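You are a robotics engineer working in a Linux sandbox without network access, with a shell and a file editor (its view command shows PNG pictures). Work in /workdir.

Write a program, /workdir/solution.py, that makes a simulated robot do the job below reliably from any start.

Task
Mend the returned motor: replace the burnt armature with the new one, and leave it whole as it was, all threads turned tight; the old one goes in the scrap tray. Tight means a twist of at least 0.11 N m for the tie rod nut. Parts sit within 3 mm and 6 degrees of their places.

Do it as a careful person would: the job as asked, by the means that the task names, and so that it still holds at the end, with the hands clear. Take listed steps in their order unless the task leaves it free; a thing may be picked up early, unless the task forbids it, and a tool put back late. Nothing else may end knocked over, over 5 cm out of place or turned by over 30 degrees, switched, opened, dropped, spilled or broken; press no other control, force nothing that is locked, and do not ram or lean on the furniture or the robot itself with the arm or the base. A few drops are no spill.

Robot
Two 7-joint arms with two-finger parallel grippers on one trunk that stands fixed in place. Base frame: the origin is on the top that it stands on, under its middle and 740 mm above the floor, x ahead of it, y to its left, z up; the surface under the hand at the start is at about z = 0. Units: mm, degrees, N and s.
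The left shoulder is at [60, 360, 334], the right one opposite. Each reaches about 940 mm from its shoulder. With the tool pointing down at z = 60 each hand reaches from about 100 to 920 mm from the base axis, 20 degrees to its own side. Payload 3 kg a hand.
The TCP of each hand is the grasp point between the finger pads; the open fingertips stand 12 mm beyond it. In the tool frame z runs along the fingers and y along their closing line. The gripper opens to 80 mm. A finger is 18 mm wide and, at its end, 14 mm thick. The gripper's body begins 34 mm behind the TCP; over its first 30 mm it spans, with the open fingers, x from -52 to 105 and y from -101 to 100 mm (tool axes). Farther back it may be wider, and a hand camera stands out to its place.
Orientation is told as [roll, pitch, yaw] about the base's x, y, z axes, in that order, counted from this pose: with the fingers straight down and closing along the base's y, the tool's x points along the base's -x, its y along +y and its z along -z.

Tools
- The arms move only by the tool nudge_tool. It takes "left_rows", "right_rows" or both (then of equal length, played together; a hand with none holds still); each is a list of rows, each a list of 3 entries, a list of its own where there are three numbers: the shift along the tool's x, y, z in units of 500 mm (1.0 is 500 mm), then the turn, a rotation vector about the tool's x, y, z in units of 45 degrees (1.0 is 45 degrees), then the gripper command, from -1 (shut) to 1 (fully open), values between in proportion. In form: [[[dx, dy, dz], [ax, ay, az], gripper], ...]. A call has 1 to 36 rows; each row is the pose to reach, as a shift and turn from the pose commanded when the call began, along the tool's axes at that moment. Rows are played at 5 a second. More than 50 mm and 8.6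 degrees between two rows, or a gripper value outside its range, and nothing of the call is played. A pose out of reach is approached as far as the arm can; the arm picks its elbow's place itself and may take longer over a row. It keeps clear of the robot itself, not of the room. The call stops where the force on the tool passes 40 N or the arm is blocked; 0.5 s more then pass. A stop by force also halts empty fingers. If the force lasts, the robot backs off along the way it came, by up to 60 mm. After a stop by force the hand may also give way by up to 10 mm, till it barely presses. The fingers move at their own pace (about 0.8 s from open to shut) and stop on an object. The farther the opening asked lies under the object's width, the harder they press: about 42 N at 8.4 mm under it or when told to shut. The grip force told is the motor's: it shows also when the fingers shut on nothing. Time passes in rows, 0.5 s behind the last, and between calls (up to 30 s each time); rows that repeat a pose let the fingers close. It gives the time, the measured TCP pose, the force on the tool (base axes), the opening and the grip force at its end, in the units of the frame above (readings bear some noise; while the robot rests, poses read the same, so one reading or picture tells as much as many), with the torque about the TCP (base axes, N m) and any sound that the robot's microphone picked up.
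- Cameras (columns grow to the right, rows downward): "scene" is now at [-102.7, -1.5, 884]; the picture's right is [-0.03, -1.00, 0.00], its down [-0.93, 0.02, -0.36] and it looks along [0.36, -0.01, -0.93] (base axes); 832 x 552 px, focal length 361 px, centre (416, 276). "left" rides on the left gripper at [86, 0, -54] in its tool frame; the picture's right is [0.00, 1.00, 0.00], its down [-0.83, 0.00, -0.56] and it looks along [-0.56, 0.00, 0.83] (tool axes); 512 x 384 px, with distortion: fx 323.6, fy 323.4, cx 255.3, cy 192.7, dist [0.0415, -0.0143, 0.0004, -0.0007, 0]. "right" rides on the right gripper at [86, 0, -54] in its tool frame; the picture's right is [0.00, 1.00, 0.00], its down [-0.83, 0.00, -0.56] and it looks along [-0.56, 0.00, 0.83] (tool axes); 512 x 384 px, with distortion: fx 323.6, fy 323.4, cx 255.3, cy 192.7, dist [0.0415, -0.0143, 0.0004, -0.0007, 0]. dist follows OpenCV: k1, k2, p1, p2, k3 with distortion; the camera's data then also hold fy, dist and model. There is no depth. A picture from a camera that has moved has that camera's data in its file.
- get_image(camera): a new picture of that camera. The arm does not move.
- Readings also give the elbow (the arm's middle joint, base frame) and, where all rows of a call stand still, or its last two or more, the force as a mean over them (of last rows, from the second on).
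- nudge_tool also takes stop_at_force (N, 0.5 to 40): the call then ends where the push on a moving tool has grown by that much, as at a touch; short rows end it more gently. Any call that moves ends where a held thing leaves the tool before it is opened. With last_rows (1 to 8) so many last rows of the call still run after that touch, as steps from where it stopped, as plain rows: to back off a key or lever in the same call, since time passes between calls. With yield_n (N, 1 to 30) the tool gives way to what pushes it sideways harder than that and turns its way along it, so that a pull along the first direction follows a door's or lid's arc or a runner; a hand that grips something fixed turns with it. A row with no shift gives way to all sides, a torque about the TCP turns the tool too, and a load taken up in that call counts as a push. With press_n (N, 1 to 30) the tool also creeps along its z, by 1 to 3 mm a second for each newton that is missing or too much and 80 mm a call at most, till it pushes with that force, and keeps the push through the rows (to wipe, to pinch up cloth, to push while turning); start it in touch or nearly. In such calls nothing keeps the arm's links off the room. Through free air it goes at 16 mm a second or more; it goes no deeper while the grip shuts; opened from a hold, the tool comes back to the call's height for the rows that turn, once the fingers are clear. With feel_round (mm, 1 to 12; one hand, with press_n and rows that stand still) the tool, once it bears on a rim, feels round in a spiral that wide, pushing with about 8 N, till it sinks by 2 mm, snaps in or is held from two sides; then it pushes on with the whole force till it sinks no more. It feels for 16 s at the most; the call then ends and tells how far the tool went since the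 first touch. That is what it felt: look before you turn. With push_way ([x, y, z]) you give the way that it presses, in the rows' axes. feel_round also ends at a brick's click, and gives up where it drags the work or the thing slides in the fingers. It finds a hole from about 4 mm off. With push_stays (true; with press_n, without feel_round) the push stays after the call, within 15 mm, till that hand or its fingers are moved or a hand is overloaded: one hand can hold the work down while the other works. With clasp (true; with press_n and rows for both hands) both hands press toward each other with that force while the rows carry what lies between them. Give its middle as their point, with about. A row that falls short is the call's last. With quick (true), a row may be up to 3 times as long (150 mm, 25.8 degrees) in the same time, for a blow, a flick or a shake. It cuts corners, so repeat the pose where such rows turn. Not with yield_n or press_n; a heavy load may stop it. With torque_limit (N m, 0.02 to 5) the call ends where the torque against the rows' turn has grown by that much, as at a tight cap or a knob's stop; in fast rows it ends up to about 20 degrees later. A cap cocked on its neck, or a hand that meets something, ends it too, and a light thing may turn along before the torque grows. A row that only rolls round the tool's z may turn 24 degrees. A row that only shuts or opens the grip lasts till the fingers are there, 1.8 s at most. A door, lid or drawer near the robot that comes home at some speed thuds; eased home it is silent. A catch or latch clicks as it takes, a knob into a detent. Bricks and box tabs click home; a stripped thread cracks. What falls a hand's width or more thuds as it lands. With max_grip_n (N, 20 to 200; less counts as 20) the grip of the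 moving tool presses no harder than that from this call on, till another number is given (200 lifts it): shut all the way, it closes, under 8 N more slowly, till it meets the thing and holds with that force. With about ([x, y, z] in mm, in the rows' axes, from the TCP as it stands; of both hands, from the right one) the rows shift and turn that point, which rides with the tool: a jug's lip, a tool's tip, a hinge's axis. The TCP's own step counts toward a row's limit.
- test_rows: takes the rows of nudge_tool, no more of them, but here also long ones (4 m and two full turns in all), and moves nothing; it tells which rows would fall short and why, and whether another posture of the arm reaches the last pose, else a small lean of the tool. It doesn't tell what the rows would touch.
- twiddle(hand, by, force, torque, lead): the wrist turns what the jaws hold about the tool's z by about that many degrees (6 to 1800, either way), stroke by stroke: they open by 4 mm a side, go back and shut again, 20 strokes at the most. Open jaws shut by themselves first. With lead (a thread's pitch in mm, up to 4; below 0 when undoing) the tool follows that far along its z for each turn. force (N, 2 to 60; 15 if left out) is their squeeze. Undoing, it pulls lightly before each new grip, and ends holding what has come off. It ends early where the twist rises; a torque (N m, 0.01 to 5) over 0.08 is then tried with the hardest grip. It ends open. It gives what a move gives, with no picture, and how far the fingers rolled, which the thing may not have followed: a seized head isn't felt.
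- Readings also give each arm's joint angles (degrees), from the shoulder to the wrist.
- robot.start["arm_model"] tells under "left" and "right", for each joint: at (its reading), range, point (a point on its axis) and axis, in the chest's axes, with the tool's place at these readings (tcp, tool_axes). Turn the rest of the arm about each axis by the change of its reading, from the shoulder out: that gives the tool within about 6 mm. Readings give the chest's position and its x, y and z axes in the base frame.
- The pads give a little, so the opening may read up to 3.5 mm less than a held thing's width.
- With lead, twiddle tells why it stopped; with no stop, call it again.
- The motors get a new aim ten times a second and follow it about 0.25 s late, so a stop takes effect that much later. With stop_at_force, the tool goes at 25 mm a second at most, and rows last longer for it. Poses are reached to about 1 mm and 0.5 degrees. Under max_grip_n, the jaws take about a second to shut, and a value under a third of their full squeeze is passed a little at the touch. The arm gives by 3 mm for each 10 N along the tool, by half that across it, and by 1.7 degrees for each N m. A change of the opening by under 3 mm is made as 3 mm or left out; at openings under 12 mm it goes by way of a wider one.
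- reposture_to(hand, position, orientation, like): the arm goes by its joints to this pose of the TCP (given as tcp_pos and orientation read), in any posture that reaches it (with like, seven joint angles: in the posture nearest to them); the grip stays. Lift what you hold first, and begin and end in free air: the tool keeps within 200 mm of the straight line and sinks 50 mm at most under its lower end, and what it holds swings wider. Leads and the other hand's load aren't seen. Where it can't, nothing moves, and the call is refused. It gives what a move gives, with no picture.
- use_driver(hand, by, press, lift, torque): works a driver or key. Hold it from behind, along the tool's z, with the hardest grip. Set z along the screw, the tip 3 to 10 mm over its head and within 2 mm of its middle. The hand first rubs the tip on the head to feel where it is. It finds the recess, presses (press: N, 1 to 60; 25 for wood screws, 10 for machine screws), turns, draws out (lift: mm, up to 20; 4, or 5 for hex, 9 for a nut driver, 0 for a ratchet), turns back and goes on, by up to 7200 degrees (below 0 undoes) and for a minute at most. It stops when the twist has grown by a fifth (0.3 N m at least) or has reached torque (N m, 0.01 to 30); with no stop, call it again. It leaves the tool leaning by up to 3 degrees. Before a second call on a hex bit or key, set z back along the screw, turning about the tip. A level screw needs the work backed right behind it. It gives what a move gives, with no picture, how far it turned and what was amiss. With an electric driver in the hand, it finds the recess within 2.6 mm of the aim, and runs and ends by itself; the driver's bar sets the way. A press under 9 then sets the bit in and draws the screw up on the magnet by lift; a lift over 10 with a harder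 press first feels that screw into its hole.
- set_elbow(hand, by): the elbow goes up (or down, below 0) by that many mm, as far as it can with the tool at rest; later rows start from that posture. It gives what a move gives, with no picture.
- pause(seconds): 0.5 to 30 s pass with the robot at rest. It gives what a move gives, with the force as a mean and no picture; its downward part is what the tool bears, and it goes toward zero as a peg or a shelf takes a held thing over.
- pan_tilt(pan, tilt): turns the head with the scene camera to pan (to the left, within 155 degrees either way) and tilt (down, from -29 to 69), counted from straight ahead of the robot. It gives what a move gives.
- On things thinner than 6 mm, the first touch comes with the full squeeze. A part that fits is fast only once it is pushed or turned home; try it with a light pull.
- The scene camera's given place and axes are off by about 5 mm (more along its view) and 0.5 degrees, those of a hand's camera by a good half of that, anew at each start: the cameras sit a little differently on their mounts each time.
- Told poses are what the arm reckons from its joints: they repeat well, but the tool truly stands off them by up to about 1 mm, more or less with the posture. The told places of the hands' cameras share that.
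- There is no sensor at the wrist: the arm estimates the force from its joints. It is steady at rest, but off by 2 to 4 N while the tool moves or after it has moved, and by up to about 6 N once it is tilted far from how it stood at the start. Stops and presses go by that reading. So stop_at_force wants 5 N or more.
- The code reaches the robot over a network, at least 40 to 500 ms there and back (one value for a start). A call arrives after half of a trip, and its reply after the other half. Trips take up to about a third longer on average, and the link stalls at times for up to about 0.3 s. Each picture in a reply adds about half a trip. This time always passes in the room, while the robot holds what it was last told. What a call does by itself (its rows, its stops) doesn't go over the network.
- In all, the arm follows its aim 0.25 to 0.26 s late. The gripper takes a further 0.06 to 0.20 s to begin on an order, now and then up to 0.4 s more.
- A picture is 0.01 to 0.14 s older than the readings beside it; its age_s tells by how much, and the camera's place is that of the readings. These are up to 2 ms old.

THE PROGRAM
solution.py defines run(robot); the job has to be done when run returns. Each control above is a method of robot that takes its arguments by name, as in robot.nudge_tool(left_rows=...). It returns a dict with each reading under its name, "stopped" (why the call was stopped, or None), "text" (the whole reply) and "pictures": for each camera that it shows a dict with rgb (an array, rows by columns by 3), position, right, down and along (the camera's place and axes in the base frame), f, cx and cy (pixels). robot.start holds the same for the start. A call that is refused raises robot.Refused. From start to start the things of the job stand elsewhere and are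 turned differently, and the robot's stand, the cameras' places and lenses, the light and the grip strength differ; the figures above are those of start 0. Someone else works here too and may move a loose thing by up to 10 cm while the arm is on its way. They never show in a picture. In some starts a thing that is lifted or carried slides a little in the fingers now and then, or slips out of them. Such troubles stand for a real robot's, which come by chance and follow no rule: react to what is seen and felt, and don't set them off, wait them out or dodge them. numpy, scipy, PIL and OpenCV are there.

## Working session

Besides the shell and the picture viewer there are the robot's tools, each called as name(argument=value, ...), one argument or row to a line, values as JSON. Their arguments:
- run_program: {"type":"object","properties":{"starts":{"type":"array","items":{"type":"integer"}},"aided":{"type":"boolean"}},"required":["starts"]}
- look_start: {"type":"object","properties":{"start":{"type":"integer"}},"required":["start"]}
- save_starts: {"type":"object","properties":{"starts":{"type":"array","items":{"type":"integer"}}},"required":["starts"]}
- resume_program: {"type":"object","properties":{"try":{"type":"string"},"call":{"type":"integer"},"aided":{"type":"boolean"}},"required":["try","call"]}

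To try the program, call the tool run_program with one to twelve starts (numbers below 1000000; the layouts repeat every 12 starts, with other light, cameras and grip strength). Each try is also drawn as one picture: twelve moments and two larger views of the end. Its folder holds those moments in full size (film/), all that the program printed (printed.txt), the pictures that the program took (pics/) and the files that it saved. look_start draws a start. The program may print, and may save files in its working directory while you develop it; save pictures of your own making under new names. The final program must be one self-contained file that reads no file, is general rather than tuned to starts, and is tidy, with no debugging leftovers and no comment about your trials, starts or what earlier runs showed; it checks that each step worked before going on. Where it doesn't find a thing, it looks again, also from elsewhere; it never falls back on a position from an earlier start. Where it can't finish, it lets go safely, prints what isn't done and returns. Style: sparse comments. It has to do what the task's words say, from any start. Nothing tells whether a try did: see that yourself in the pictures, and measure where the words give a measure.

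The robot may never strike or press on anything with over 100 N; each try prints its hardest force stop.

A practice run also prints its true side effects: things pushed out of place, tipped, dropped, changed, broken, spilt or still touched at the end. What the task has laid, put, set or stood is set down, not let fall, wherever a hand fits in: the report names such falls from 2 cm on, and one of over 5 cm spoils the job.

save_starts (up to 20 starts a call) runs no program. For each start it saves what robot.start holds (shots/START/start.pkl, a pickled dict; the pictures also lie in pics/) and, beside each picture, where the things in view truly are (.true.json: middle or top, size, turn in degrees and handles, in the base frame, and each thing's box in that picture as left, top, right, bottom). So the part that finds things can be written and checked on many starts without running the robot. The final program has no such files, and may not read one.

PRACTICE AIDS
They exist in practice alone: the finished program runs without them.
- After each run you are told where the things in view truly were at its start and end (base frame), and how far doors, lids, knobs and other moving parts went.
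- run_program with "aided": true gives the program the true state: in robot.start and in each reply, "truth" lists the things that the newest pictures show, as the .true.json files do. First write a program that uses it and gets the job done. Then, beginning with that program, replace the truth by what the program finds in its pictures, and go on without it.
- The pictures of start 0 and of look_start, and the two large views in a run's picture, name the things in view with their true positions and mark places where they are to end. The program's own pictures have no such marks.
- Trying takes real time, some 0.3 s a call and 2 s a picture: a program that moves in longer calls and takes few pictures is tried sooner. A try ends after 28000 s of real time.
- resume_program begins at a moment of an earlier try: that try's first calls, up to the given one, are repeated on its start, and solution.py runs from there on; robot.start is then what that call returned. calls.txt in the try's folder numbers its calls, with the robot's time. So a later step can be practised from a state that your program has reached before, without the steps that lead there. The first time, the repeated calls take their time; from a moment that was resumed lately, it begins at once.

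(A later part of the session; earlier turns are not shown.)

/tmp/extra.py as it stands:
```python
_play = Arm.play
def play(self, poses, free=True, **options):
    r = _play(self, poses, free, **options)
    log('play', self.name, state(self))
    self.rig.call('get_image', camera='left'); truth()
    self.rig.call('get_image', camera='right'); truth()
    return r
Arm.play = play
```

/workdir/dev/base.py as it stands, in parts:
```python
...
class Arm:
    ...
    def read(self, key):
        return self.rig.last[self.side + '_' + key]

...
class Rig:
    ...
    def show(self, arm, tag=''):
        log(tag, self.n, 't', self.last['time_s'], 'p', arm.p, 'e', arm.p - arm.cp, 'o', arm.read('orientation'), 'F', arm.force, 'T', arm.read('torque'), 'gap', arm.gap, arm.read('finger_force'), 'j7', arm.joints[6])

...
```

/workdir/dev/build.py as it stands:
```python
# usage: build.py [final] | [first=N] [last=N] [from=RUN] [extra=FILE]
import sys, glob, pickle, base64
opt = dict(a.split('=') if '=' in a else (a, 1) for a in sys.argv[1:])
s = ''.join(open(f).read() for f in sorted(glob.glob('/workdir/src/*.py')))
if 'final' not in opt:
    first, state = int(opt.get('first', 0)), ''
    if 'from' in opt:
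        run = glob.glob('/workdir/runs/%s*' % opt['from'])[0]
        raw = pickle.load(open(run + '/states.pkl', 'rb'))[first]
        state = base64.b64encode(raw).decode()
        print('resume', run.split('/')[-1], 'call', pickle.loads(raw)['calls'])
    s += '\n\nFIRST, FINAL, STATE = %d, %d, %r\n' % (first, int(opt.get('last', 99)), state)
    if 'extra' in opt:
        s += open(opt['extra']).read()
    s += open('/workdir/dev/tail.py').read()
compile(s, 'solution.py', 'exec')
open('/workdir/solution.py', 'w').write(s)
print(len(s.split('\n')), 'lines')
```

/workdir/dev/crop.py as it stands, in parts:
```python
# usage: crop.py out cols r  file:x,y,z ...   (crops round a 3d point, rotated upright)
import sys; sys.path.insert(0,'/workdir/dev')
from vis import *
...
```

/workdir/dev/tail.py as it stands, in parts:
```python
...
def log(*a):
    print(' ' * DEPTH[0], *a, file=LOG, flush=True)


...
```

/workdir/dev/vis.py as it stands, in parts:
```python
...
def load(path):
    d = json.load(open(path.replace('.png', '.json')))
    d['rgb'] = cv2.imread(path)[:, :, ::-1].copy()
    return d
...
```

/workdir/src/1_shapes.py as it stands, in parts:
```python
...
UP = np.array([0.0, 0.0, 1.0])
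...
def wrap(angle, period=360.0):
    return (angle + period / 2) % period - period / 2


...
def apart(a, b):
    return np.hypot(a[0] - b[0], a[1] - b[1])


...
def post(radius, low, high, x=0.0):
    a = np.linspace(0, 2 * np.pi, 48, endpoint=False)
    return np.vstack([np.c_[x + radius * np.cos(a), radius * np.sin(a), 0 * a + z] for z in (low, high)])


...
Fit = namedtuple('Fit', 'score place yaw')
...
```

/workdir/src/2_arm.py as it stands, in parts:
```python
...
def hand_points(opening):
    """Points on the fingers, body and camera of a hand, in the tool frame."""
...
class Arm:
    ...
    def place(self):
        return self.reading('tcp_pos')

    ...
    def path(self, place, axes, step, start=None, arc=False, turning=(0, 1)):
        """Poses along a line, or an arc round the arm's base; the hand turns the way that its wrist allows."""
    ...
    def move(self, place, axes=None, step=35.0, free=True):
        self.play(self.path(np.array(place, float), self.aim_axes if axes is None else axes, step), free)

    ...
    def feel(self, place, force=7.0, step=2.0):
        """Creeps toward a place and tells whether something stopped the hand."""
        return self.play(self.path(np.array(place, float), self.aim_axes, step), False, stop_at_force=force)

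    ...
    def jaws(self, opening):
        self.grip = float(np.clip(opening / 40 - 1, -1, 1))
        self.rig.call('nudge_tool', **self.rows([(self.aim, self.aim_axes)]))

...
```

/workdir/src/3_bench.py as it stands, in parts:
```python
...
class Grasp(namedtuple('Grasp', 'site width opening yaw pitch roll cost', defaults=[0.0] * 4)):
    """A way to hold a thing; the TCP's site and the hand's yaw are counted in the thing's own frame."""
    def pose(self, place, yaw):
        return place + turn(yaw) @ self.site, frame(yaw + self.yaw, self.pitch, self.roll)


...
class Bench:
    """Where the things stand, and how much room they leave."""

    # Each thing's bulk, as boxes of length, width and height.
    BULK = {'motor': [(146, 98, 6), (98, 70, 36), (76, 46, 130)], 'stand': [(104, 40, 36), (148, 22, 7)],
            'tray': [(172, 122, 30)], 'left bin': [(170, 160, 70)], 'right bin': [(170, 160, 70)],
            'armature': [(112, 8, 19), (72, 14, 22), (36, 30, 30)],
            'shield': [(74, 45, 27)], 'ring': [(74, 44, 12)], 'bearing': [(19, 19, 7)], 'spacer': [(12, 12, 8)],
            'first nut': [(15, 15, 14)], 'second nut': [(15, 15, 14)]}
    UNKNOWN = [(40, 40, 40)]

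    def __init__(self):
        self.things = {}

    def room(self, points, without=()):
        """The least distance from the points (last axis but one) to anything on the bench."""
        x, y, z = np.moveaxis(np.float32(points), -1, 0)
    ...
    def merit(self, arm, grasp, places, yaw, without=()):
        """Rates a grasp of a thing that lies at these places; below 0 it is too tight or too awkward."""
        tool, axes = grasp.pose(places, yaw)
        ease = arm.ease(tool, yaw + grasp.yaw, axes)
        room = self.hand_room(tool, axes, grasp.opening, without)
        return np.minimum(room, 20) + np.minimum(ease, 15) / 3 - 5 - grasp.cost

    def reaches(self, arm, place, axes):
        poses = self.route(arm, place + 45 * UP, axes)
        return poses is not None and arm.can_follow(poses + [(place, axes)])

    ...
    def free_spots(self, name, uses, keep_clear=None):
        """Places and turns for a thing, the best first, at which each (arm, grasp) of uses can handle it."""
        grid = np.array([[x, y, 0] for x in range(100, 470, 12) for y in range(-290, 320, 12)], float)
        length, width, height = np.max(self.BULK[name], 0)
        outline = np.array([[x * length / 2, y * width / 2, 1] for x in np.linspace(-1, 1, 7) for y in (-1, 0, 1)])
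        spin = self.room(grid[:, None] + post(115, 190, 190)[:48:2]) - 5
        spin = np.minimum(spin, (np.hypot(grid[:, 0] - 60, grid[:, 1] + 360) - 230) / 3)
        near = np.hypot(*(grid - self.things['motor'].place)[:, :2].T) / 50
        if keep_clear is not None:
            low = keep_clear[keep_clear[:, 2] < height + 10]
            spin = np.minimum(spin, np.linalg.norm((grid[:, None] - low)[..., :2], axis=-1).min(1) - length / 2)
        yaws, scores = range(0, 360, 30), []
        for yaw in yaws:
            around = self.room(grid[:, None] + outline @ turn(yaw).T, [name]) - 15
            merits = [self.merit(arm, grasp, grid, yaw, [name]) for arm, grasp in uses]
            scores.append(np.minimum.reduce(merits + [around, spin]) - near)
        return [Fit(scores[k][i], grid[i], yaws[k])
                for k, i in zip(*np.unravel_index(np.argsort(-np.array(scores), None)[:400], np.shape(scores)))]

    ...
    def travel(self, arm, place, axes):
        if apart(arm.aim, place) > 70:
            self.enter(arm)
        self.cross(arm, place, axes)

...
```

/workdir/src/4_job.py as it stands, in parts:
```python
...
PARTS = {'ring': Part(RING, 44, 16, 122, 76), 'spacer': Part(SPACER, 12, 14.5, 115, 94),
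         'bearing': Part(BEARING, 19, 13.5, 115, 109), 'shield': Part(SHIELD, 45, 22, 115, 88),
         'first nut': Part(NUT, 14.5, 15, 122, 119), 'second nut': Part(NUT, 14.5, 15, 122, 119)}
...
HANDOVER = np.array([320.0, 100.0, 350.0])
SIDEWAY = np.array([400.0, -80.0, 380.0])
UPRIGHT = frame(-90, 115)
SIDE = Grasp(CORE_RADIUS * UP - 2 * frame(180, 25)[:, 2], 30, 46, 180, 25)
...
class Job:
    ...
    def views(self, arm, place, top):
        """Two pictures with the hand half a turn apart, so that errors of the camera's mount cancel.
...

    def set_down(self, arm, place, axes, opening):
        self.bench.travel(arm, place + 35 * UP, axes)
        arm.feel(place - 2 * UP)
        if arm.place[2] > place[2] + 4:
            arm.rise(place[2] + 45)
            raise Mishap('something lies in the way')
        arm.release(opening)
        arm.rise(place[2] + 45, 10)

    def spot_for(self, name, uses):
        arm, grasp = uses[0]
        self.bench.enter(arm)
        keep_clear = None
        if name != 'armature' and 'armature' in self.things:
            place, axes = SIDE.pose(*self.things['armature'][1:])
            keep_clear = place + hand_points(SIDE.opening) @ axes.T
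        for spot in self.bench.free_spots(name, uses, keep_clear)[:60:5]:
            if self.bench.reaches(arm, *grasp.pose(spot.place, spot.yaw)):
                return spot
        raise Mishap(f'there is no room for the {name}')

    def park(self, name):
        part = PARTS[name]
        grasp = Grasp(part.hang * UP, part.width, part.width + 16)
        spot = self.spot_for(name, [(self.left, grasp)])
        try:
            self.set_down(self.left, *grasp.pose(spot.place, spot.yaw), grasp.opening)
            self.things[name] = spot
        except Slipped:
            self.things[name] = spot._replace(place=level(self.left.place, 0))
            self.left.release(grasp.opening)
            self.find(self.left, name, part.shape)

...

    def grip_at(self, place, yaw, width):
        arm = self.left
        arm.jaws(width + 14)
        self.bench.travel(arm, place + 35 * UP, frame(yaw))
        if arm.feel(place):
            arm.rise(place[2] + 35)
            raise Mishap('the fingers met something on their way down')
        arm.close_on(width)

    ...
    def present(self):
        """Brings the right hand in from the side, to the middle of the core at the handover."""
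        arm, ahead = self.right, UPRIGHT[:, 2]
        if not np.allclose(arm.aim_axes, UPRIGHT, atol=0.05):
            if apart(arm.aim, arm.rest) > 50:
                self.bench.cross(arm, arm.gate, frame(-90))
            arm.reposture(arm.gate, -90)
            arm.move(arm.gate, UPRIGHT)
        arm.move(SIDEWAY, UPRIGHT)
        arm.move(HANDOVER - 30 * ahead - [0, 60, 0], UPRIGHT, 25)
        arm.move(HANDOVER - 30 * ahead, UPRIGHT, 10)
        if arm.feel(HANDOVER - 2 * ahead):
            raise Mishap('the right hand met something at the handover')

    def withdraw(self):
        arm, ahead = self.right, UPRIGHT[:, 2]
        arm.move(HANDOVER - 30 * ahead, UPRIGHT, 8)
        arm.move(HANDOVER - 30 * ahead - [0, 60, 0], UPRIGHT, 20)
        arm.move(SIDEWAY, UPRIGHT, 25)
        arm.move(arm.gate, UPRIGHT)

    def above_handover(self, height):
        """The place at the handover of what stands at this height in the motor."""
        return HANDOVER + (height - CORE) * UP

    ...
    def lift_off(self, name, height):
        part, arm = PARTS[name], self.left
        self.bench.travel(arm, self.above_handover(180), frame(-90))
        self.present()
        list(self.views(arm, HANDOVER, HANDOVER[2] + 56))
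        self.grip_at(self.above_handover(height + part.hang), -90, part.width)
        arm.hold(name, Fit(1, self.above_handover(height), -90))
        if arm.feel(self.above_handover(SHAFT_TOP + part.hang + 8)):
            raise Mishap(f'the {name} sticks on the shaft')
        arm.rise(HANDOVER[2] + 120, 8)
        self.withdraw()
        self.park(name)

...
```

```bash
cd /workdir && grep -E "play|brush ring|burnt|STEP|close_on" runs/023_start0/log.txt | cut -c1-150
```

```text
 ==== STEP 5 take out the old armature after call 163 t 359.6
   play left | #166 t366 p[270.5 -60.6 330.4] ypr[-108.4    0.2   -0.1] e[ 0.16 -0.29  0.44] F[-0.9  1.4  1.1] T0.05 gap 33.4/0 j[ -6  63  30 -68]
         truth brush ring [211.0, 0.0, 82.0] yaw -90.0 tilt 0
         truth burnt armature [211.0, 0.0, 64.0] yaw -90.0 tilt 0
   play left | #171 t371 p[211.4   1.3 150.7] ypr[-90.1   0.4   0.3] e[0.13 0.4  0.05] F[-0.8 -0.7  1.4] T0.18 gap 33.4/0 j[ 59   7   0 -23]
   play left | #174 t376 p[211.3   0.2 115.6] ypr[-90.2   0.4   0.3] e[0.57 0.37 0.1 ] F[ 0.4 -0.1  2.2] T0.25 gap 33.4/0 j[ 59   8  -1 -21]
   L.close_on(19) -> None | #177 t378 p[211.4   0.2 115.7] ypr[-90.1   0.4   0.3] e[0.67 0.37 0.2 ] F[ 0.7 -0.1  2.1] T0.25 gap 17.0/42 j[ 59   8  -1 
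  play left | #178 t382 p[210.6   0.2 175. ] ypr[-90.1   0.4   0.3] e[-0.12  0.22 -0.01] F[-0.8 -1.1 -2.6] T-0.01 gap 17.0/42 j[ 59   8   2 -24]
        truth brush ring [210.0, 0.0, 138.0] yaw -90.0 tilt 1
        truth burnt armature [210.0, 0.0, 124.0] yaw -90.0 tilt 1
  play left | #181 t384 p[211.1  -0.  245.6] ypr[-90.2   0.3   0.3] e[0.29 0.01 0.47] F[-0.3 -0.8 -2.7] T-0.11 gap 17.0/42 j[ 61   5   2 -24]
        truth brush ring [211.0, 0.0, 208.0] yaw -90.0 tilt 1
        truth burnt armature [211.0, 0.0, 194.0] yaw -90.0 tilt 1
  play left | #185 t388 p[320.4 100.  407.1] ypr[-89.8   0.    0. ] e[0.32 0.06 0.45] F[-1.1 -1.3 -1.6] T0.11 gap 17.0/42 j[ 54  -7  -4 -40]
        truth brush ring [320.0, 100.0, 369.0] yaw -89.0 tilt 1
        truth burnt armature [320.0, 100.0, 355.0] yaw -89.0 tilt 1
   play right | #190 t397 p[ 400.1 -461.   380.4] ypr[-90.5 115.2   0. ] e[ 0.07 -0.65  0.26] F[-2.3 -0.3  3.7] T-0.54 gap 52.1/0 j[-14 -34  65  30]
   play right | #193 t400 p[399.6 -79.9 380.2] ypr[-90.3 115.2  -0.1] e[-0.19  0.07 -0.03] F[ 0.  -0.8  2.9] T-0.49 gap 52.1/0 j[ 16  -4 112  29]
   play right | #196 t403 p[320.   12.8 337.1] ypr[-90.4 115.2  -0.1] e[-0.07 -0.02 -0.15] F[ 1.  -1.3  2.6] T-0.36 gap 52.1/0 j[ 27   6 129  18]
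   play right | #199 t406 p[320.3  72.4 337.6] ypr[-90.3 115.1  -0.1] e[ 0.16 -0.36  0.16] F[1.2 0.  2.2] T-0.45 gap 52.1/0 j[ 31  10 137  16]
   play right | #202 t410 p[320.6  97.8 349.6] ypr[-90.4 115.1  -0.1] e[ 0.6  -0.39  0.45] F[-0.3 -0.9  2.4] T-0.56 gap 52.1/0 j[ 32  12 140  17]
  R.close_on(30) -> None | #205 t412 p[320.5  97.7 349.4] ypr[-89.9 115.1  -0.1] e[ 0.5  -0.49  0.25] F[-0.7 -0.4  3.3] T-0.54 gap 29.2/42 j[ 32  12 1
 ==== STEP 6 pull the bearing after call 205 t 411.5
  play left | #206 t417 p[319.9 100.  429.4] ypr[-89.8   0.    0. ] e[-0.18  0.06  0.75] F[ 0.  -0.4 -1.6] T0.00 gap 17.0/42 j[ 54  -7  -4 -40]
        truth brush ring [320.0, 100.0, 368.0] yaw -89.0 tilt 1
        truth burnt armature [321.0, 99.0, 355.0] yaw -90.0 tilt 0
  play left | #209 t419 p[319.5 100.2 470.7] ypr[-89.8   0.    0. ] e[-0.31  0.2   0.54] F[-0.3 -0.8 -1.9] T-0.06 gap 17.0/42 j[ 54  -6  -4 -40]
   play right | #212 t421 p[320.4  72.5 337.9] ypr[-89.9 115.1  -0.1] e[ 0.31 -0.28  0.4 ] F[-0.5  1.5  1.8] T-0.45 gap 29.2/42 j[ 31  10 136  17]
         truth brush ring [320.0, 75.0, 357.0] yaw -89.0 tilt 1
         truth burnt armature [321.0, 74.0, 344.0] yaw -90.0 tilt 0
         truth burnt armature [321.0, 74.0, 343.0] yaw -90.0 tilt 0
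   play right | #215 t423 p[320.2  12.  336.7] ypr[-90.  115.1  -0.2] e[ 0.18 -0.7  -0.51] F[0.6 1.8 0.3] T-0.40 gap 29.2/42 j[ 26   6 128  18]
         truth brush ring [320.0, 15.0, 356.0] yaw -89.0 tilt 1
         truth burnt armature [321.0, 14.0, 343.0] yaw -90.0 tilt 0
         truth burnt armature [320.0, 15.0, 343.0] yaw -90.0 tilt 0
   play right | #218 t426 p[400.3 -80.6 379.8] ypr[-89.9 115.1  -0.1] e[ 0.25 -0.52 -0.16] F[-1.4  1.8  1.3] T-0.65 gap 29.2/42 j[ 15  -4 111  29]
         truth brush ring [400.0, -78.0, 399.0] yaw -89.0 tilt 1
         truth burnt armature [400.0, -79.0, 386.0] yaw -90.0 tilt 0
         truth burnt armature [400.0, -78.0, 386.0] yaw -90.0 tilt 0
   play right | #221 t429 p[ 399.5 -459.7  379.8] ypr[-90.  115.1  -0.2] e[-0.38  0.28 -0.14] F[-1.6 -0.5  0.9] T-0.52 gap 29.2/42 j[-13 -35  64  30]
         truth brush ring [399.0, -457.0, 399.0] yaw -89.0 tilt 1
         truth burnt armature [399.0, -458.0, 386.0] yaw -90.0 tilt 0
         truth burnt armature [400.0, -458.0, 386.0] yaw -90.0 tilt 0
    play left | #227 t435 p[436.3 261.6  48.3] ypr[-150.1    0.     0.1] e[ 0.08 -0.14 -0.09] F[-0.6 -1.   1.1] T0.26 gap 17.0/43 j[  55  -31   42 -16
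    play left | #230 t441 p[436.9 261.   14.4] ypr[-150.1    0.     0.1] e[0. 0. 0.] F[-0.6  0.3 -0.2] T0.07 gap 17.0/42 j[  47  -21   54 -176]
    play left | #234 t444 p[436.2 261.7  58.3] ypr[-150.1    0.     0.1] e[-0.44  0.44 -0.13] F[-0.3 -1.2 -1.1] T-0.22 gap 35.1/0 j[  58  -35   38 -16
```

```bash
cd /workdir && python dev/build.py first=7 last=7 from=022_start0 extra=/tmp/extra.py
```

```text
resume 022_start0 call 196
1204 lines
```

resume_program(
  try="022_start0",
  call=196,
  aided=true,
)

```text
start 0: the program ran to its end; ended at 505 s after 66 calls; force stops 0; side effects: rm burnt is still touched; picture: runs/024_start0/film.png
truly, at the start (base frame, mm): motor housing middle [210.0, 0.0, 76.0], turned -90.0 degrees; new armature middle [131.0, -195.0, 15.0], turned -110.0 degrees; brush ring middle [210.0, 0.0, 82.0], turned -90.0 degrees; end shield middle [210.0, 0.0, 101.0], turned -90.0 degrees; tie rod nut middle [210.0, 31.0, 122.0], turned -90.0 degrees; tie rod nut middle [210.0, -31.0, 122.0], turned -90.0 degrees; scrap tray top [304.0, 300.0, 4.0], turned -63.0 degrees; returned motor leaflet middle [400.0, -90.0, 133.0], turned -89.0 degrees; parts bin middle [545.0, 520.0, 35.0], turned -90.0 degrees; scrap tray middle [304.0, 300.0, 15.0], turned -63.0 degrees
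truly, at the end (base frame, mm): motor housing middle [210.0, 0.0, 76.0], turned -90.0 degrees; brush ring middle [402.0, -465.0, 396.0], turned -53.0 degrees; brass spacer middle [221.0, -170.0, 4.0], turned 0.0 degrees; end shield middle [220.0, 142.0, 14.0], turned -60.0 degrees; tie rod nut middle [149.0, -111.0, 7.0], turned -126.0 degrees; tie rod nut middle [196.0, -134.0, 7.0], turned 91.0 degrees; burnt armature middle [400.0, -456.0, 384.0], turned -89.0 degrees; returned motor leaflet middle [403.0, -95.0, 133.0], turned -90.0 degrees; parts bin middle [545.0, -520.0, 35.0], turned -90.0 degrees
```

```bash
cd /workdir && grep -E "play|brush ring|STEP|close_on" runs/024_start0/log.txt | cut -c1-150
```

```text
 ==== STEP 7 take off the spacer after call 196 t 433.1
  play left | #198 t439 p[319.4 100.3 470.6] ypr[-89.9  -0.1   0.3] e[ 0.02  0.09 -0.22] F[1.2 0.8 0.4] T0.01 gap 35.1/0 j[ 54  -6  -4 -40]
        truth brush ring [401.0, -466.0, 398.0] yaw -53.0 tilt 17
   play right | #201 t442 p[400.  -80.1 379.1] ypr[-90.1 114.9  -0.3] e[-0.05 -0.07 -0.12] F[-0.2 -0.1  1.2] T-0.44 gap 29.2/42 j[ 17  -6 112  29]
         truth brush ring [402.0, -86.0, 397.0] yaw -53.0 tilt 17
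         truth brush ring [402.0, -87.0, 398.0] yaw -53.0 tilt 17
   play right | #204 t445 p[320.6  13.2 337.6] ypr[-90.1 114.9  -0.1] e[0.24 0.23 0.13] F[ 1.6 -0.9  1.5] T-0.27 gap 29.2/42 j[ 28   4 129  18]
         truth brush ring [322.0, 7.0, 356.0] yaw -53.0 tilt 17
   play right | #207 t447 p[320.3  73.4 337.6] ypr[-90.  114.9  -0. ] e[0.16 0.45 0.17] F[-0.9 -2.1  1.1] T-0.47 gap 29.2/42 j[ 32   9 136  17]
         truth brush ring [322.0, 67.0, 356.0] yaw -53.0 tilt 17
   play right | #210 t451 p[319.6  97.8 349.3] ypr[-90.  114.9  -0. ] e[-0.4  -0.39  0.15] F[-0.6 -1.3 -0.8] T-0.53 gap 29.2/42 j[ 34  10 140  17]
         truth brush ring [322.0, 91.0, 368.0] yaw -53.0 tilt 17
  play left | #214 t455 p[320.3 100.1 462. ] ypr[ 0.3 -0.1  0.1] e[ 0.17  0.09 -0.01] F[0.5 0.6 1. ] T-0.03 gap 35.1/0 j[33  8  4 40]
  play left | #219 t461 p[320.1  99.8 461.9] ypr[179.8  -0.1   0. ] e[ 0.07 -0.14 -0.08] F[ 1.1 -0.5  0.5] T-0.04 gap 35.1/0 j[  74  -21  -13 -121]
   play left | #225 t467 p[320.6 100.1 434.6] ypr[-89.8   0.   -0.2] e[0.45 0.09 0.07] F[-0.9 -0.4  1.1] T0.18 gap 26.0/0 j[ 54  -7  -4 -40]
   play left | #228 t471 p[320.1 100.  399.6] ypr[-90.    0.   -0.2] e[0.1 0.  0.1] F[-0.4 -0.9  1.9] T0.38 gap 26.0/0 j[ 53  -7  -4 -41]
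   L.close_on(12) -> None | #231 t473 p[320.1  99.9 399.8] ypr[-90.    0.   -0.2] e[ 0.1 -0.1  0.3] F[-0.4 -1.   2.1] T0.37 gap 11.1/42 j[ 53  -7  -4 
  play left | #232 t477 p[320.4 100.1 428.4] ypr[-90.    0.   -0.2] e[0.4 0.1 0.2] F[-0.2  0.  -1.3] T0.01 gap 11.1/42 j[ 53  -6  -3 -41]
        truth brush ring [322.0, 91.0, 368.0] yaw -54.0 tilt 17
  play left | #235 t480 p[320.  100.6 469.9] ypr[-90.    0.   -0.2] e[-0.01  0.49 -0.1 ] F[-0.6 -0.5 -2.7] T-0.08 gap 11.1/42 j[ 53  -6  -3 -41]
   play right | #238 t482 p[319.6  72.8 337.9] ypr[-90.  114.9  -0. ] e[-0.28 -0.01  0.42] F[0.4 0.2 2.9] T-0.30 gap 29.2/42 j[ 32   9 136  17]
         truth brush ring [322.0, 66.0, 356.0] yaw -54.0 tilt 17
         truth brush ring [322.0, 67.0, 356.0] yaw -54.0 tilt 17
   play right | #241 t483 p[320.   12.4 337.4] ypr[-90.1 114.9  -0.1] e[ 0.   -0.35  0.07] F[-2.   2.  -0.1] T-0.69 gap 29.2/42 j[ 27   4 128  18]
         truth brush ring [322.0, 6.0, 356.0] yaw -54.0 tilt 17
   play right | #244 t486 p[400.4 -80.1 379.9] ypr[-90.  114.9  -0. ] e[ 0.34 -0.09 -0.07] F[ 0.2  1.5 -0.3] T-0.45 gap 29.2/42 j[ 16  -5 111  29]
         truth brush ring [402.0, -87.0, 399.0] yaw -54.0 tilt 17
   play right | #247 t489 p[ 400.1 -460.1  380.3] ypr[-90.  114.9   0. ] e[ 0.07 -0.09  0.19] F[1.8 1.4 1.5] T-0.26 gap 29.0/42 j[-12 -36  65  30]
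         truth brush ring [402.0, -465.0, 396.0] yaw -53.0 tilt 21
    play left | #253 t496 p[ 218.9 -170.2   49.9] ypr[-0.   0.  -0.1] e[-0.48 -0.28  0.23] F[-0.5  0.1  1.4] T0.21 gap 11.1/42 j[ 62   9 -11  81]
    play left | #256 t501 p[ 219.9 -170.4   14.6] ypr[-0.  -0.1 -0.1] e[-0.1 -0.4  2.1] F[-0.5  0.2  5. ] T0.22 gap 11.1/42 j[ 63   8 -12  81]
    play left | #260 t504 p[ 220.  -169.4   59.2] ypr[-0.1  0.  -0.1] e[ 0.05  0.46 -0.2 ] F[-0.4  0.4 -1.6] T-0.17 gap 28.1/0 j[ 62   9 -10  80]
```

```bash
cd /workdir
python - <<'EOF'
import re
p='src/4_job.py'; s=open(p).read()
s=s.replace('''    def set_down(self, arm, place, axes, opening):
        self.bench.travel(arm, place + 35 * UP, axes)
        arm.feel(place - 2 * UP)
        if arm.place[2] > place[2] + 4:''','''    def set_down(self, arm, place, axes, opening, slack=5.0):
        self.bench.travel(arm, place + 35 * UP, axes)
        arm.feel(place - 2 * UP)
        if arm.place[2] > place[2] + slack:''')
s=s.replace('''        for spot in self.bench.free_spots(name, uses, keep_clear)[:60:5]:
            if self.bench.reaches(arm, *grasp.pose(spot.place, spot.yaw)):
                return spot
''','''        tried = []
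        for spot in self.bench.free_spots(name, uses, keep_clear):
            if all(apart(spot.place, other.place) + abs(wrap(spot.yaw - other.yaw)) / 4 > 40 for other in tried):
                if self.bench.reaches(arm, *grasp.pose(spot.place, spot.yaw)):
                    return spot
                tried.append(spot)
''')
s=s.replace('''            self.set_down(self.left, *grasp.pose(spot.place, spot.yaw), grasp.opening)
            self.things[name] = spot''','''            self.set_down(self.left, *grasp.pose(spot.place, spot.yaw), self.left.gap + 16, 5 + part.width / 4)
            self.things[name] = spot''')
s=s.replace('''    def grip_at(self, place, yaw, width):
        arm = self.left
        arm.jaws(width + 14)''','''    def grip_at(self, place, yaw, width, margin=14):
        arm = self.left
        arm.jaws(width + margin)''')
s=s.replace('''        arm.move(SIDEWAY, UPRIGHT)
        arm.move(HANDOVER - 30 * ahead - [0, 60, 0], UPRIGHT, 25)''','''        arm.move(SIDEWAY, UPRIGHT, 15)
        arm.move(HANDOVER - 30 * ahead - [0, 60, 0], UPRIGHT, 15)''')
s=s.replace('''        arm.move(HANDOVER - 30 * ahead - [0, 60, 0], UPRIGHT, 20)
        arm.move(SIDEWAY, UPRIGHT, 25)
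        arm.move(arm.gate, UPRIGHT)''','''        arm.move(HANDOVER - 30 * ahead - [0, 60, 0], UPRIGHT, 15)
        arm.move(SIDEWAY, UPRIGHT, 15)
        arm.move(arm.gate, UPRIGHT, 15)''')
s=s.replace('''        list(self.views(arm, HANDOVER, HANDOVER[2] + 56))
        self.grip_at(self.above_handover(height + part.hang), -90, part.width)''','''        self.grip_at(self.above_handover(height + part.hang), -90, part.width, 0.8 * part.width + 4)''')
open(p,'w').write(s)
p='src/3_bench.py'; s=open(p).read()
s=s.replace("np.argsort(-np.array(scores), None)[:400]","np.argsort(-np.array(scores), None)[:2000]")
open(p,'w').write(s)
EOF
python dev/build.py first=8 from=022_start0
```

```text
resume 022_start0 call 226
1198 lines
```

resume_program(
  try="022_start0",
  call=226,
  aided=true,
)

```text
start 0: the program ran to its end; ended at 572 s after 101 calls; force stops 0; side effects: rm burnt is still touched; picture: runs/025_start0/film.png
truly, at the start (base frame, mm): motor housing middle [210.0, 0.0, 76.0], turned -90.0 degrees; new armature middle [131.0, -195.0, 15.0], turned -110.0 degrees; brush ring middle [210.0, 0.0, 82.0], turned -90.0 degrees; end shield middle [210.0, 0.0, 101.0], turned -90.0 degrees; tie rod nut middle [210.0, 31.0, 122.0], turned -90.0 degrees; tie rod nut middle [210.0, -31.0, 122.0], turned -90.0 degrees; scrap tray top [304.0, 300.0, 4.0], turned -63.0 degrees; returned motor leaflet middle [400.0, -90.0, 133.0], turned -89.0 degrees; parts bin middle [545.0, 520.0, 35.0], turned -90.0 degrees; scrap tray middle [304.0, 300.0, 15.0], turned -63.0 degrees
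truly, at the end (base frame, mm): motor housing middle [210.0, 0.0, 76.0], turned -90.0 degrees; brush ring middle [140.0, -145.0, 6.0], turned -148.0 degrees; brass spacer middle [220.0, -171.0, 4.0], turned 40.0 degrees; end shield middle [220.0, 142.0, 14.0], turned -60.0 degrees; tie rod nut middle [149.0, -111.0, 7.0], turned -126.0 degrees; tie rod nut middle [196.0, -134.0, 7.0], turned 91.0 degrees; burnt armature middle [400.0, -459.0, 386.0], turned -90.0 degrees; returned motor leaflet middle [403.0, -95.0, 133.0], turned -90.0 degrees; parts bin middle [545.0, -520.0, 35.0], turned -90.0 degrees
Trouble at "scrap the old armature": the left hand finds no way to its aim
Trouble at "scrap the old armature": the left hand finds no way to its aim
Trouble at "scrap the old armature": the left hand finds no way to its aim
CRASH ^^^^^^^^^^^^^^^^^^^^^^^^^^^^
  File "solution.py", line 600, in travel
    self.cross(arm, place, axes)
    ~~~~~~~~~~^^^^^^^^^^^^^^^^^^
  File "solution.py", line 584, in cross
    raise Mishap(f'the {arm.name} hand finds no way to its aim')
<run_path>.Mishap: the left hand finds no way to its aim
```

```bash
cd /workdir && cat > dev/show.sh <<'EOF'
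#!/bin/bash
# usage: show.sh RUNPREFIX [FROMSTEP] [TOSTEP] [width]
f=$(ls -d /workdir/runs/$1* | head -1)/log.txt
awk -v a=${2:-0} -v b=${3:-99} '/==== STEP/{s=$3} s>=a && s<=b' $f | grep -v "odd #\|fall short\|reaches(\|^  File\|^    [a-z_]*[ (]\?.*\^\^\|~~" | sed 's/ -> None//; s/the force on the tool changed by as much.*/touch/' | cut -c1-${4:-190}
EOF
chmod +x dev/show.sh; dev/show.sh 025
```

```text
 ==== STEP 8 take off the brush ring after call 226 t 495.3
 > lift_off(ring 72)
  > present()
   R.feel([320.    98.19 349.15]) -> False | #232 t516 p[320.3  97.9 348.9] ypr[-90. 115.   0.] e[ 0.3  -0.29 -0.25] F[0.4 0.6 1.8] T-0.38 gap 29.2/42 j[ 34  10 139  17]
  > grip_at([320. 100. 379.] -90 44 39.20)
   L.feel([320. 100. 379.]) -> False | #236 t523 p[320.4  99.7 379.2] ypr[-89.8  -0.1  -0.1] e[ 0.4 -0.3  0.2] F[-0.8 -0.3  2. ] T0.14 gap 80.0/0 j[ 56 -10  -6 -39]
   L.close_on(44) | #237 t525 p[320.4  99.6 379.9] ypr[-89.8  -0.2   0.1] e[ 0.4 -0.4  0.9] F[ 1.8 -0.2  1.8] T0.00 gap 43.9/42 j[ 56 -10  -6 -39]
  L.hold(ring Fit(1.00 [320. 100. 363.] -90.0)) | #237 t525 p[320.4  99.6 379.9] ypr[-89.8  -0.2   0.1] e[ 0.4 -0.4  0.9] F[ 1.8 -0.2  1.8] T0.00 gap 43.9/42 j[ 56 -10  -6 -39]
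  L.feel([320.  100.  429.7]) -> False | #238 t531 p[319.9 100.  430.1] ypr[-89.8  -0.2   0. ] e[-0.1  0.   0.4] F[-1.   0.4 -1.9] T-0.24 gap 43.9/42 j[ 56  -9  -5 -39]
  > withdraw()
  > park(ring)
   > spot_for(ring ((L Grasp([ 0.  0. 16.] [44. 60.  0.  0.  0.  0.]))))
   < spot_for -> Fit(-11.68 [ 148. -146.    0.] 180.0) 
   > set_down(L [ 148. -146.   16.] ypr[180.   0.   0.] 59.90 16.00)
       STOP #304 nudge_tool stopped in row 15 (left hand): touch
    L.feel([ 148. -146.   14.]) -> True | #304 t565 p[ 148.1 -146.    27.2] ypr[179.8  -0.3   0.2] e[0. 0. 0.] F[-1.1  0.4  0.9] T0.22 gap 43.9/41 j[  80    0    1 -101]
    L.release(59.90) | #305 t566 p[ 148.  -146.1   27.2] ypr[179.8   0.2   0.2] e[-0.1 -0.1  0. ] F[-1.2  0.8  0.4] T0.14 gap 59.8/0 j[  81    0    0 -100]
 ==== STEP 9 scrap the old armature after call 306 t 567.2
 > scrap_old()
  > find(L tray TRAY)
   > measure(L TRAY Fit(0.90 [303.31 299.87   0.  ] 117.0) 14)
    !! measure(L TRAY Fit(0.90 [303.31 299.87   0.  ] 117.0) 14) the left hand finds no way to its aim 
   !! find(L tray TRAY) the left hand finds no way to its aim 
  !! scrap_old() the left hand finds no way to its aim 
 ==== STEP 9 scrap the old armature after call 312 t 567.2
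 > scrap_old()
  > find(L tray TRAY)
   > measure(L TRAY Fit(0.90 [303.31 299.87   0.  ] 117.0) 14)
    !! measure(L TRAY Fit(0.90 [303.31 299.87   0.  ] 117.0) 14) the left hand finds no way to its aim 
   !! find(L tray TRAY) the left hand finds no way to its aim 
  !! scrap_old() the left hand finds no way to its aim 
 ==== STEP 9 scrap the old armature after call 318 t 567.2
 > scrap_old()
  > find(L tray TRAY)
   > measure(L TRAY Fit(0.90 [303.31 299.87   0.  ] 117.0) 14)
    !! measure(L TRAY Fit(0.90 [303.31 299.87   0.  ] 117.0) 14) the left hand finds no way to its aim 
   !! find(L tray TRAY) the left hand finds no way to its aim 
  !! scrap_old() the left hand finds no way to its aim 
 ==== CRASH Traceback (most recent call last):
    _run(robot)
    step()
    return step()
    r = f(self, *a, **k)
    self.find(self.left, 'tray', TRAY)
    r = f(self, *a, **k)
    fit = self.measure(arm, shape, guess, 14)
    r = f(self, *a, **k)
    for view in self.views(arm, guess.place, guess.place[2] + top):
    self.bench.travel(arm, over, frame(yaw, max(0.0, 27 - np.degrees(np.arctan2(86, over[2] + 54 - top)))))
    self.cross(arm, place, axes)
    raise Mishap(f'the {arm.name} hand finds no way to its aim')
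<run_path>.Mishap: the left hand finds no way to its aim

       truth motor housing [210.0, 0.0, 76.0] yaw -90.0 tilt 0
       truth brush ring [140.0, -145.0, 6.0] yaw -148.0 tilt 0
       truth brass spacer [220.0, -171.0, 4.0] yaw 40.0 tilt 0
       truth end shield [220.0, 142.0, 14.0] yaw -60.0 tilt 0
       truth tie rod nut [149.0, -111.0, 7.0] yaw -126.0 tilt 0
       truth tie rod nut [196.0, -134.0, 7.0] yaw 91.0 tilt 0
       truth burnt armature [400.0, -459.0, 386.0] yaw -90.0 tilt 0
       truth scrap tray [304.0, 300.0, 4.0] yaw -63.0 tilt None
```

```bash
cd /workdir && grep "fall short" runs/025_start0/log.txt | cut -c1-330 | sed 's/^ *odd #[0-9]* //' | awk '{k=substr($0,60,120); if(!(k in s)){s[k]=1; print}}' | head -12; cat dev/kin.py; cat > dev/off.py <<'EOF'
import json, glob, numpy as np
exec(''.join(open(f).read() for f in sorted(glob.glob('/workdir/src/*.py'))))
np.set_printoptions(suppress=True, precision=1, linewidth=200)
T = json.load(open('/workdir/dev/things.json'))
class FakeArm(Arm):
    def __init__(self, name, side):
        self.name, self.side = name, side
        self.base = np.array([60.0, 360.0 * side, 0.0])
L, R = FakeArm('left', 1), FakeArm('right', -1)
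def layout(k):
    b = Bench()
    b.things.update({n: Fit(1, np.array(p, float), y) for n, (p, y) in T[str(k)].items()})
    b.things['left bin'] = Fit(1, np.array([545., 520, 0]), 0); b.things['right bin'] = Fit(1, np.array([545., -520, 0]), 0)
    return b
EOF
cat > /tmp/map.py <<'EOF'
import sys; sys.path.insert(0,'/workdir/dev')
from off import *
ims=[]
for k in range(12):
    b=layout(k)
    xs,ys=np.arange(560,40,-4.),np.arange(480,-440,-4.)
    g=np.stack([*np.meshgrid(xs,ys,indexing='ij'),np.zeros((len(xs),len(ys)))],-1).reshape(-1,3)
    occ=b.room(g[:,None]+2*UP)<0
    spin=b.room(g[:,None]+post(115,190,190)[:48:2])
    gr=Grasp(15*UP,14,30)
    m=np.max([b.merit(L,gr,g,y) for y in range(0,360,30)],0)
    im=np.zeros((len(g),3),np.uint8)+40
    im[m>5]=(0,120,120); im[(m>5)&(spin>10)]=(0,200,0); im[occ]=(200,200,200)
    im=im.reshape(len(xs),len(ys),3); im=cv2.resize(im,None,fx=2,fy=2,interpolation=0)
    cv2.putText(im,str(k),(3,20),0,0.7,(255,255,255)); im[-2:]=0; im[:,-2:]=0; ims.append(im)
cv2.imwrite('/tmp/s.png',np.vstack([np.hstack(ims[i:i+3]) for i in range(0,12,3)]))
EOF
python /tmp/map.py
```

```text
{'left hand would fall short': 'row 12, 13, 14, 15, 16 (row 12: joint 2, 4 at its end (1 is at the shoulder); short by 32.0 mm and 5.0 degrees; another posture of the arm reaches the last pose)'}
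{'left hand would fall short': 'row 15, 16, 17, 18, 19, 20 (row 15: joint 2, 4 at its end (1 is at the shoulder); short by 9.0 mm and 3.0 degrees; another posture of the arm reaches the last pose)'}
{'left hand would fall short': 'row 15, 16, 17, 18, 19, 20 (row 15: joint 2, 4 at its end (1 is at the shoulder); short by 9.0 mm and 0.0 degrees; another posture of the arm reaches the last pose)'}
{'left hand would fall short': 'row 24, 25, 26, 27, 28, 29, 30 (row 24: joint 2, 4 at its end (1 is at the shoulder); short by 4.0 mm and 0.0 degrees; another posture of the arm reaches the last pose)'}
{'left hand would fall short': 'row 11, 12, 13, 14, 15, 16 (row 11: joint 2, 4 at its end (1 is at the shoulder); short by 19.0 mm and 3.0 degrees; another posture of the arm reaches the last pose)'}
{'left hand would fall short': 'row 16, 17, 18, 19, 20, 21 (row 16: joint 2, 4 at its end (1 is at the shoulder); short by 20.0 mm and 7.0 degrees; another posture of the arm reaches the last pose)'}
{'left hand would fall short': "row 23, 24, 25, 26, 27 (row 23: the arm would meet the robot's body; short by 3.0 mm and 0.0 degrees; another posture of the arm reaches the last pose)"}
{'left hand would fall short': "row 21, 22, 23, 24, 25 (row 21: the arm would meet the robot's body; short by 10.0 mm and 0.0 degrees; another posture of the arm reaches the last pose)"}
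{'left hand would fall short': "row 24, 25, 26, 27 (row 24: the arm would meet the robot's body; short by 7.0 mm and 0.0 degrees; another posture of the arm reaches the last pose)"}
{'left hand would fall short': "row 23, 24, 25, 26 (row 23: the arm would meet the robot's body; short by 18.0 mm and 0.0 degrees; another posture of the arm reaches the last pose)"}
{'left hand would fall short': "row 26, 27, 28 (row 26: the arm would meet the robot's body; short by 7.0 mm and 0.0 degrees; another posture of the arm reaches the last pose)"}
{'left hand would fall short': 'row 13, 14, 15, 16, 17, 18, 19, 20, 21, 22, 23, 24, 25 (row 13: the arm would meet the other arm; short by 23.0 mm and 0.0 degrees; another posture of the arm reaches the last pose)'}
import numpy as np, pickle
from scipy.spatial.transform import Rotation as Rot
class Kin:
    def __init__(s, start, side):
        m = start['arm_model'][side]; c = np.array(start['chest position'])
        s.at = np.radians(m['at']); s.lim = np.radians(m['range'])
        s.pt = np.array(m['point']) + c; s.ax = np.array(m['axis']); s.ax /= np.linalg.norm(s.ax, axis=1)[:, None]
        s.tcp = np.array(m['tcp']) + c; s.R = np.array(m['tool_axes']).T
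    def fk(s, q):
        R, t = np.eye(3), np.zeros(3); P, A = [], []
        for i in range(7):
            P.append(R @ s.pt[i] + t); A.append(R @ s.ax[i])
            x, y, z = s.ax[i]; K = np.array([[0, -z, y], [z, 0, -x], [-y, x, 0]]); d = q[i] - s.at[i]
            Q = np.eye(3) + np.sin(d) * K + (1 - np.cos(d)) * K @ K
            t = t + R @ (s.pt[i] - Q @ s.pt[i]); R = R @ Q
        return R @ s.tcp + t, R @ s.R, np.array(P), np.array(A)
    def ik(s, p, R, q, it=60):
        q = np.array(q, float); mid = s.lim.mean(1); half = (s.lim[:, 1] - s.lim[:, 0]) / 2
        for k in range(it):
            x, S, P, A = s.fk(q)
            e = np.r_[(p - x) / 300, Rot.from_matrix(R @ S.T).as_rotvec()]
            J = np.vstack([np.cross(A, x - P).T / 300, A.T])
            Ji = J.T @ np.linalg.inv(J @ J.T + 1e-3 * np.eye(6))
            u = (q - mid) / half
            d = Ji @ e + (np.eye(7) - Ji @ J) @ (-0.15 * u ** 5 - 0.02 * u) * (k < it - 10)
            d *= min(1, 0.3 / (np.abs(d).max() + 1e-9))
            q = np.clip(q + d, s.lim[:, 0], s.lim[:, 1])
        return q, np.linalg.norm(e) * 300
    def margin(s, q): return np.degrees(np.minimum(q - s.lim[:, 0], s.lim[:, 1] - q))
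```

View /tmp/s.png

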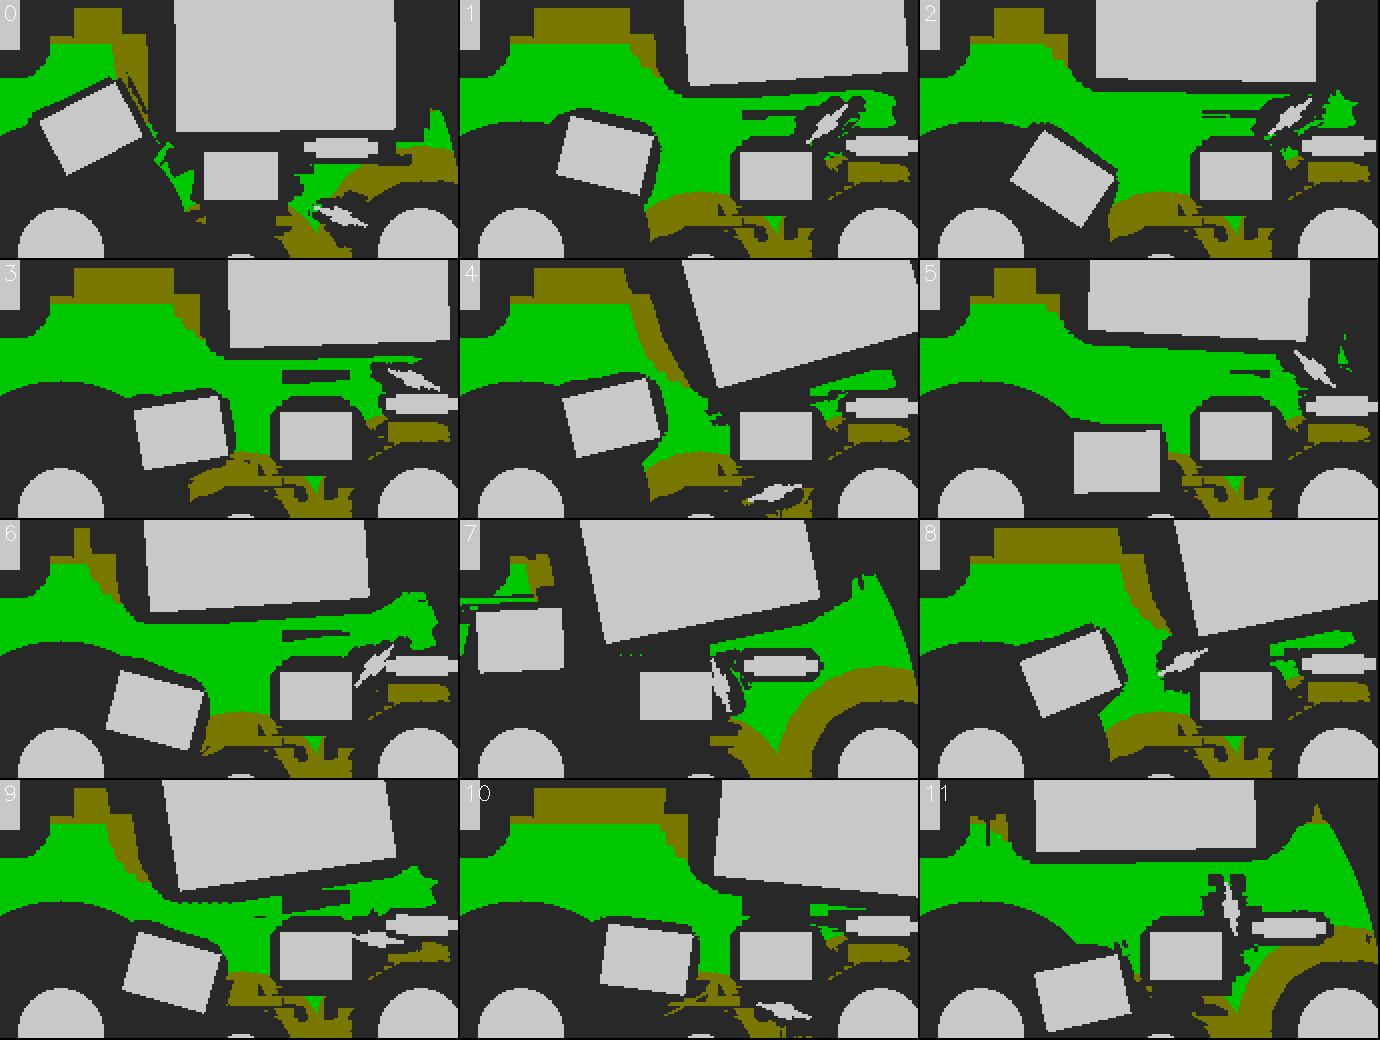

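```bash
cd /workdir && python - <<'EOF'
p='src/3_bench.py'; s=open(p).read()
s=s.replace("grid = np.array([[x, y, 0] for x in range(100, 470, 12) for y in range(-290, 320, 12)], float)","""grid = np.array([[x, y, 0] for x in range(100, 500, 12) for y in range(-330, 470, 12)], float)
        grid = grid[self.room(grid[:, None] + UP, [name]) > 12]""")
s=s.replace("[:, :2].T) / 50","[:, :2].T) / 80")
open(p,'w').write(s)
EOF
cat > /tmp/seq.py <<'EOF'
import sys,time; sys.path.insert(0,'/workdir/dev')
from off import *
ims=[]
for k in range(12):
    b=layout(k); out=[]; t=time.time()
    if b.merit(R,SIDE,*b.things['armature'][1:],['armature'])<6:
        s=b.free_spots('armature',[(L,Grasp(17.5*UP,30,44)),(R,SIDE)])[0]; b.things['armature']=s; out.append('A%.0f'%s.score)
    place, axes = SIDE.pose(*b.things['armature'][1:]); kc=place + hand_points(SIDE.opening) @ axes.T
    for n in ['first nut','second nut','shield','bearing','spacer','ring']:
        p=PARTS[n]; s=b.free_spots(n,[(L,Grasp(p.hang*UP,p.width,p.width+16))],kc)[0]; b.things[n]=s; out.append('%.0f'%s.score)
    print(k,out,'R merit %.0f'%b.merit(R,SIDE,*b.things['armature'][1:],['armature']),'%.1fs'%(time.time()-t))
    xs,ys=np.arange(560,40,-2.),np.arange(480,-440,-2.)
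    g=np.stack([*np.meshgrid(xs,ys,indexing='ij'),np.zeros((len(xs),len(ys)))],-1).reshape(-1,3)
    im=np.zeros((len(g),3),np.uint8)+40; im[b.room(g[:,None]+2*UP)<0]=(0,200,255); im[b.room(g[:,None]+2*UP,PARTS)<0]=200
    im=im.reshape(len(xs),len(ys),3)
    cv2.putText(im,str(k),(3,20),0,0.7,(255,255,255)); im[-2:]=0; im[:,-2:]=0; ims.append(im)
cv2.imwrite('/tmp/s.png',np.vstack([np.hstack(ims[i:i+3]) for i in range(0,12,3)]))
EOF
python /tmp/seq.py
```

```text
0 ['A7', '15', '14', '6', '9', '8', '-2'] R merit 20 2.1s
1 ['A18', '18', '18', '18', '16', '16', '15'] R merit 20 3.0s
2 ['A18', '18', '18', '16', '17', '17', '14'] R merit 14 2.8s
3 ['A16', '18', '18', '15', '17', '17', '15'] R merit 20 2.9s
4 ['A15', '18', '18', '14', '16', '15', '14'] R merit 15 2.7s
5 ['A18', '17', '17', '16', '16', '16', '15'] R merit 20 2.9s
6 ['A18', '18', '18', '17', '16', '17', '15'] R merit 20 2.7s
7 ['A15', '14', '13', '-1', '11', '11', '-0'] R merit 5 2.5s
8 ['A18', '18', '17', '16', '15', '15', '14'] R merit 20 2.8s
9 ['A15', '18', '18', '15', '16', '16', '14'] R merit 15 2.6s
10 ['A17', '18', '18', '15', '15', '17', '15'] R merit 18 2.8s
11 ['19', '18', '18', '18', '18', '17'] R merit 15 2.3s
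```

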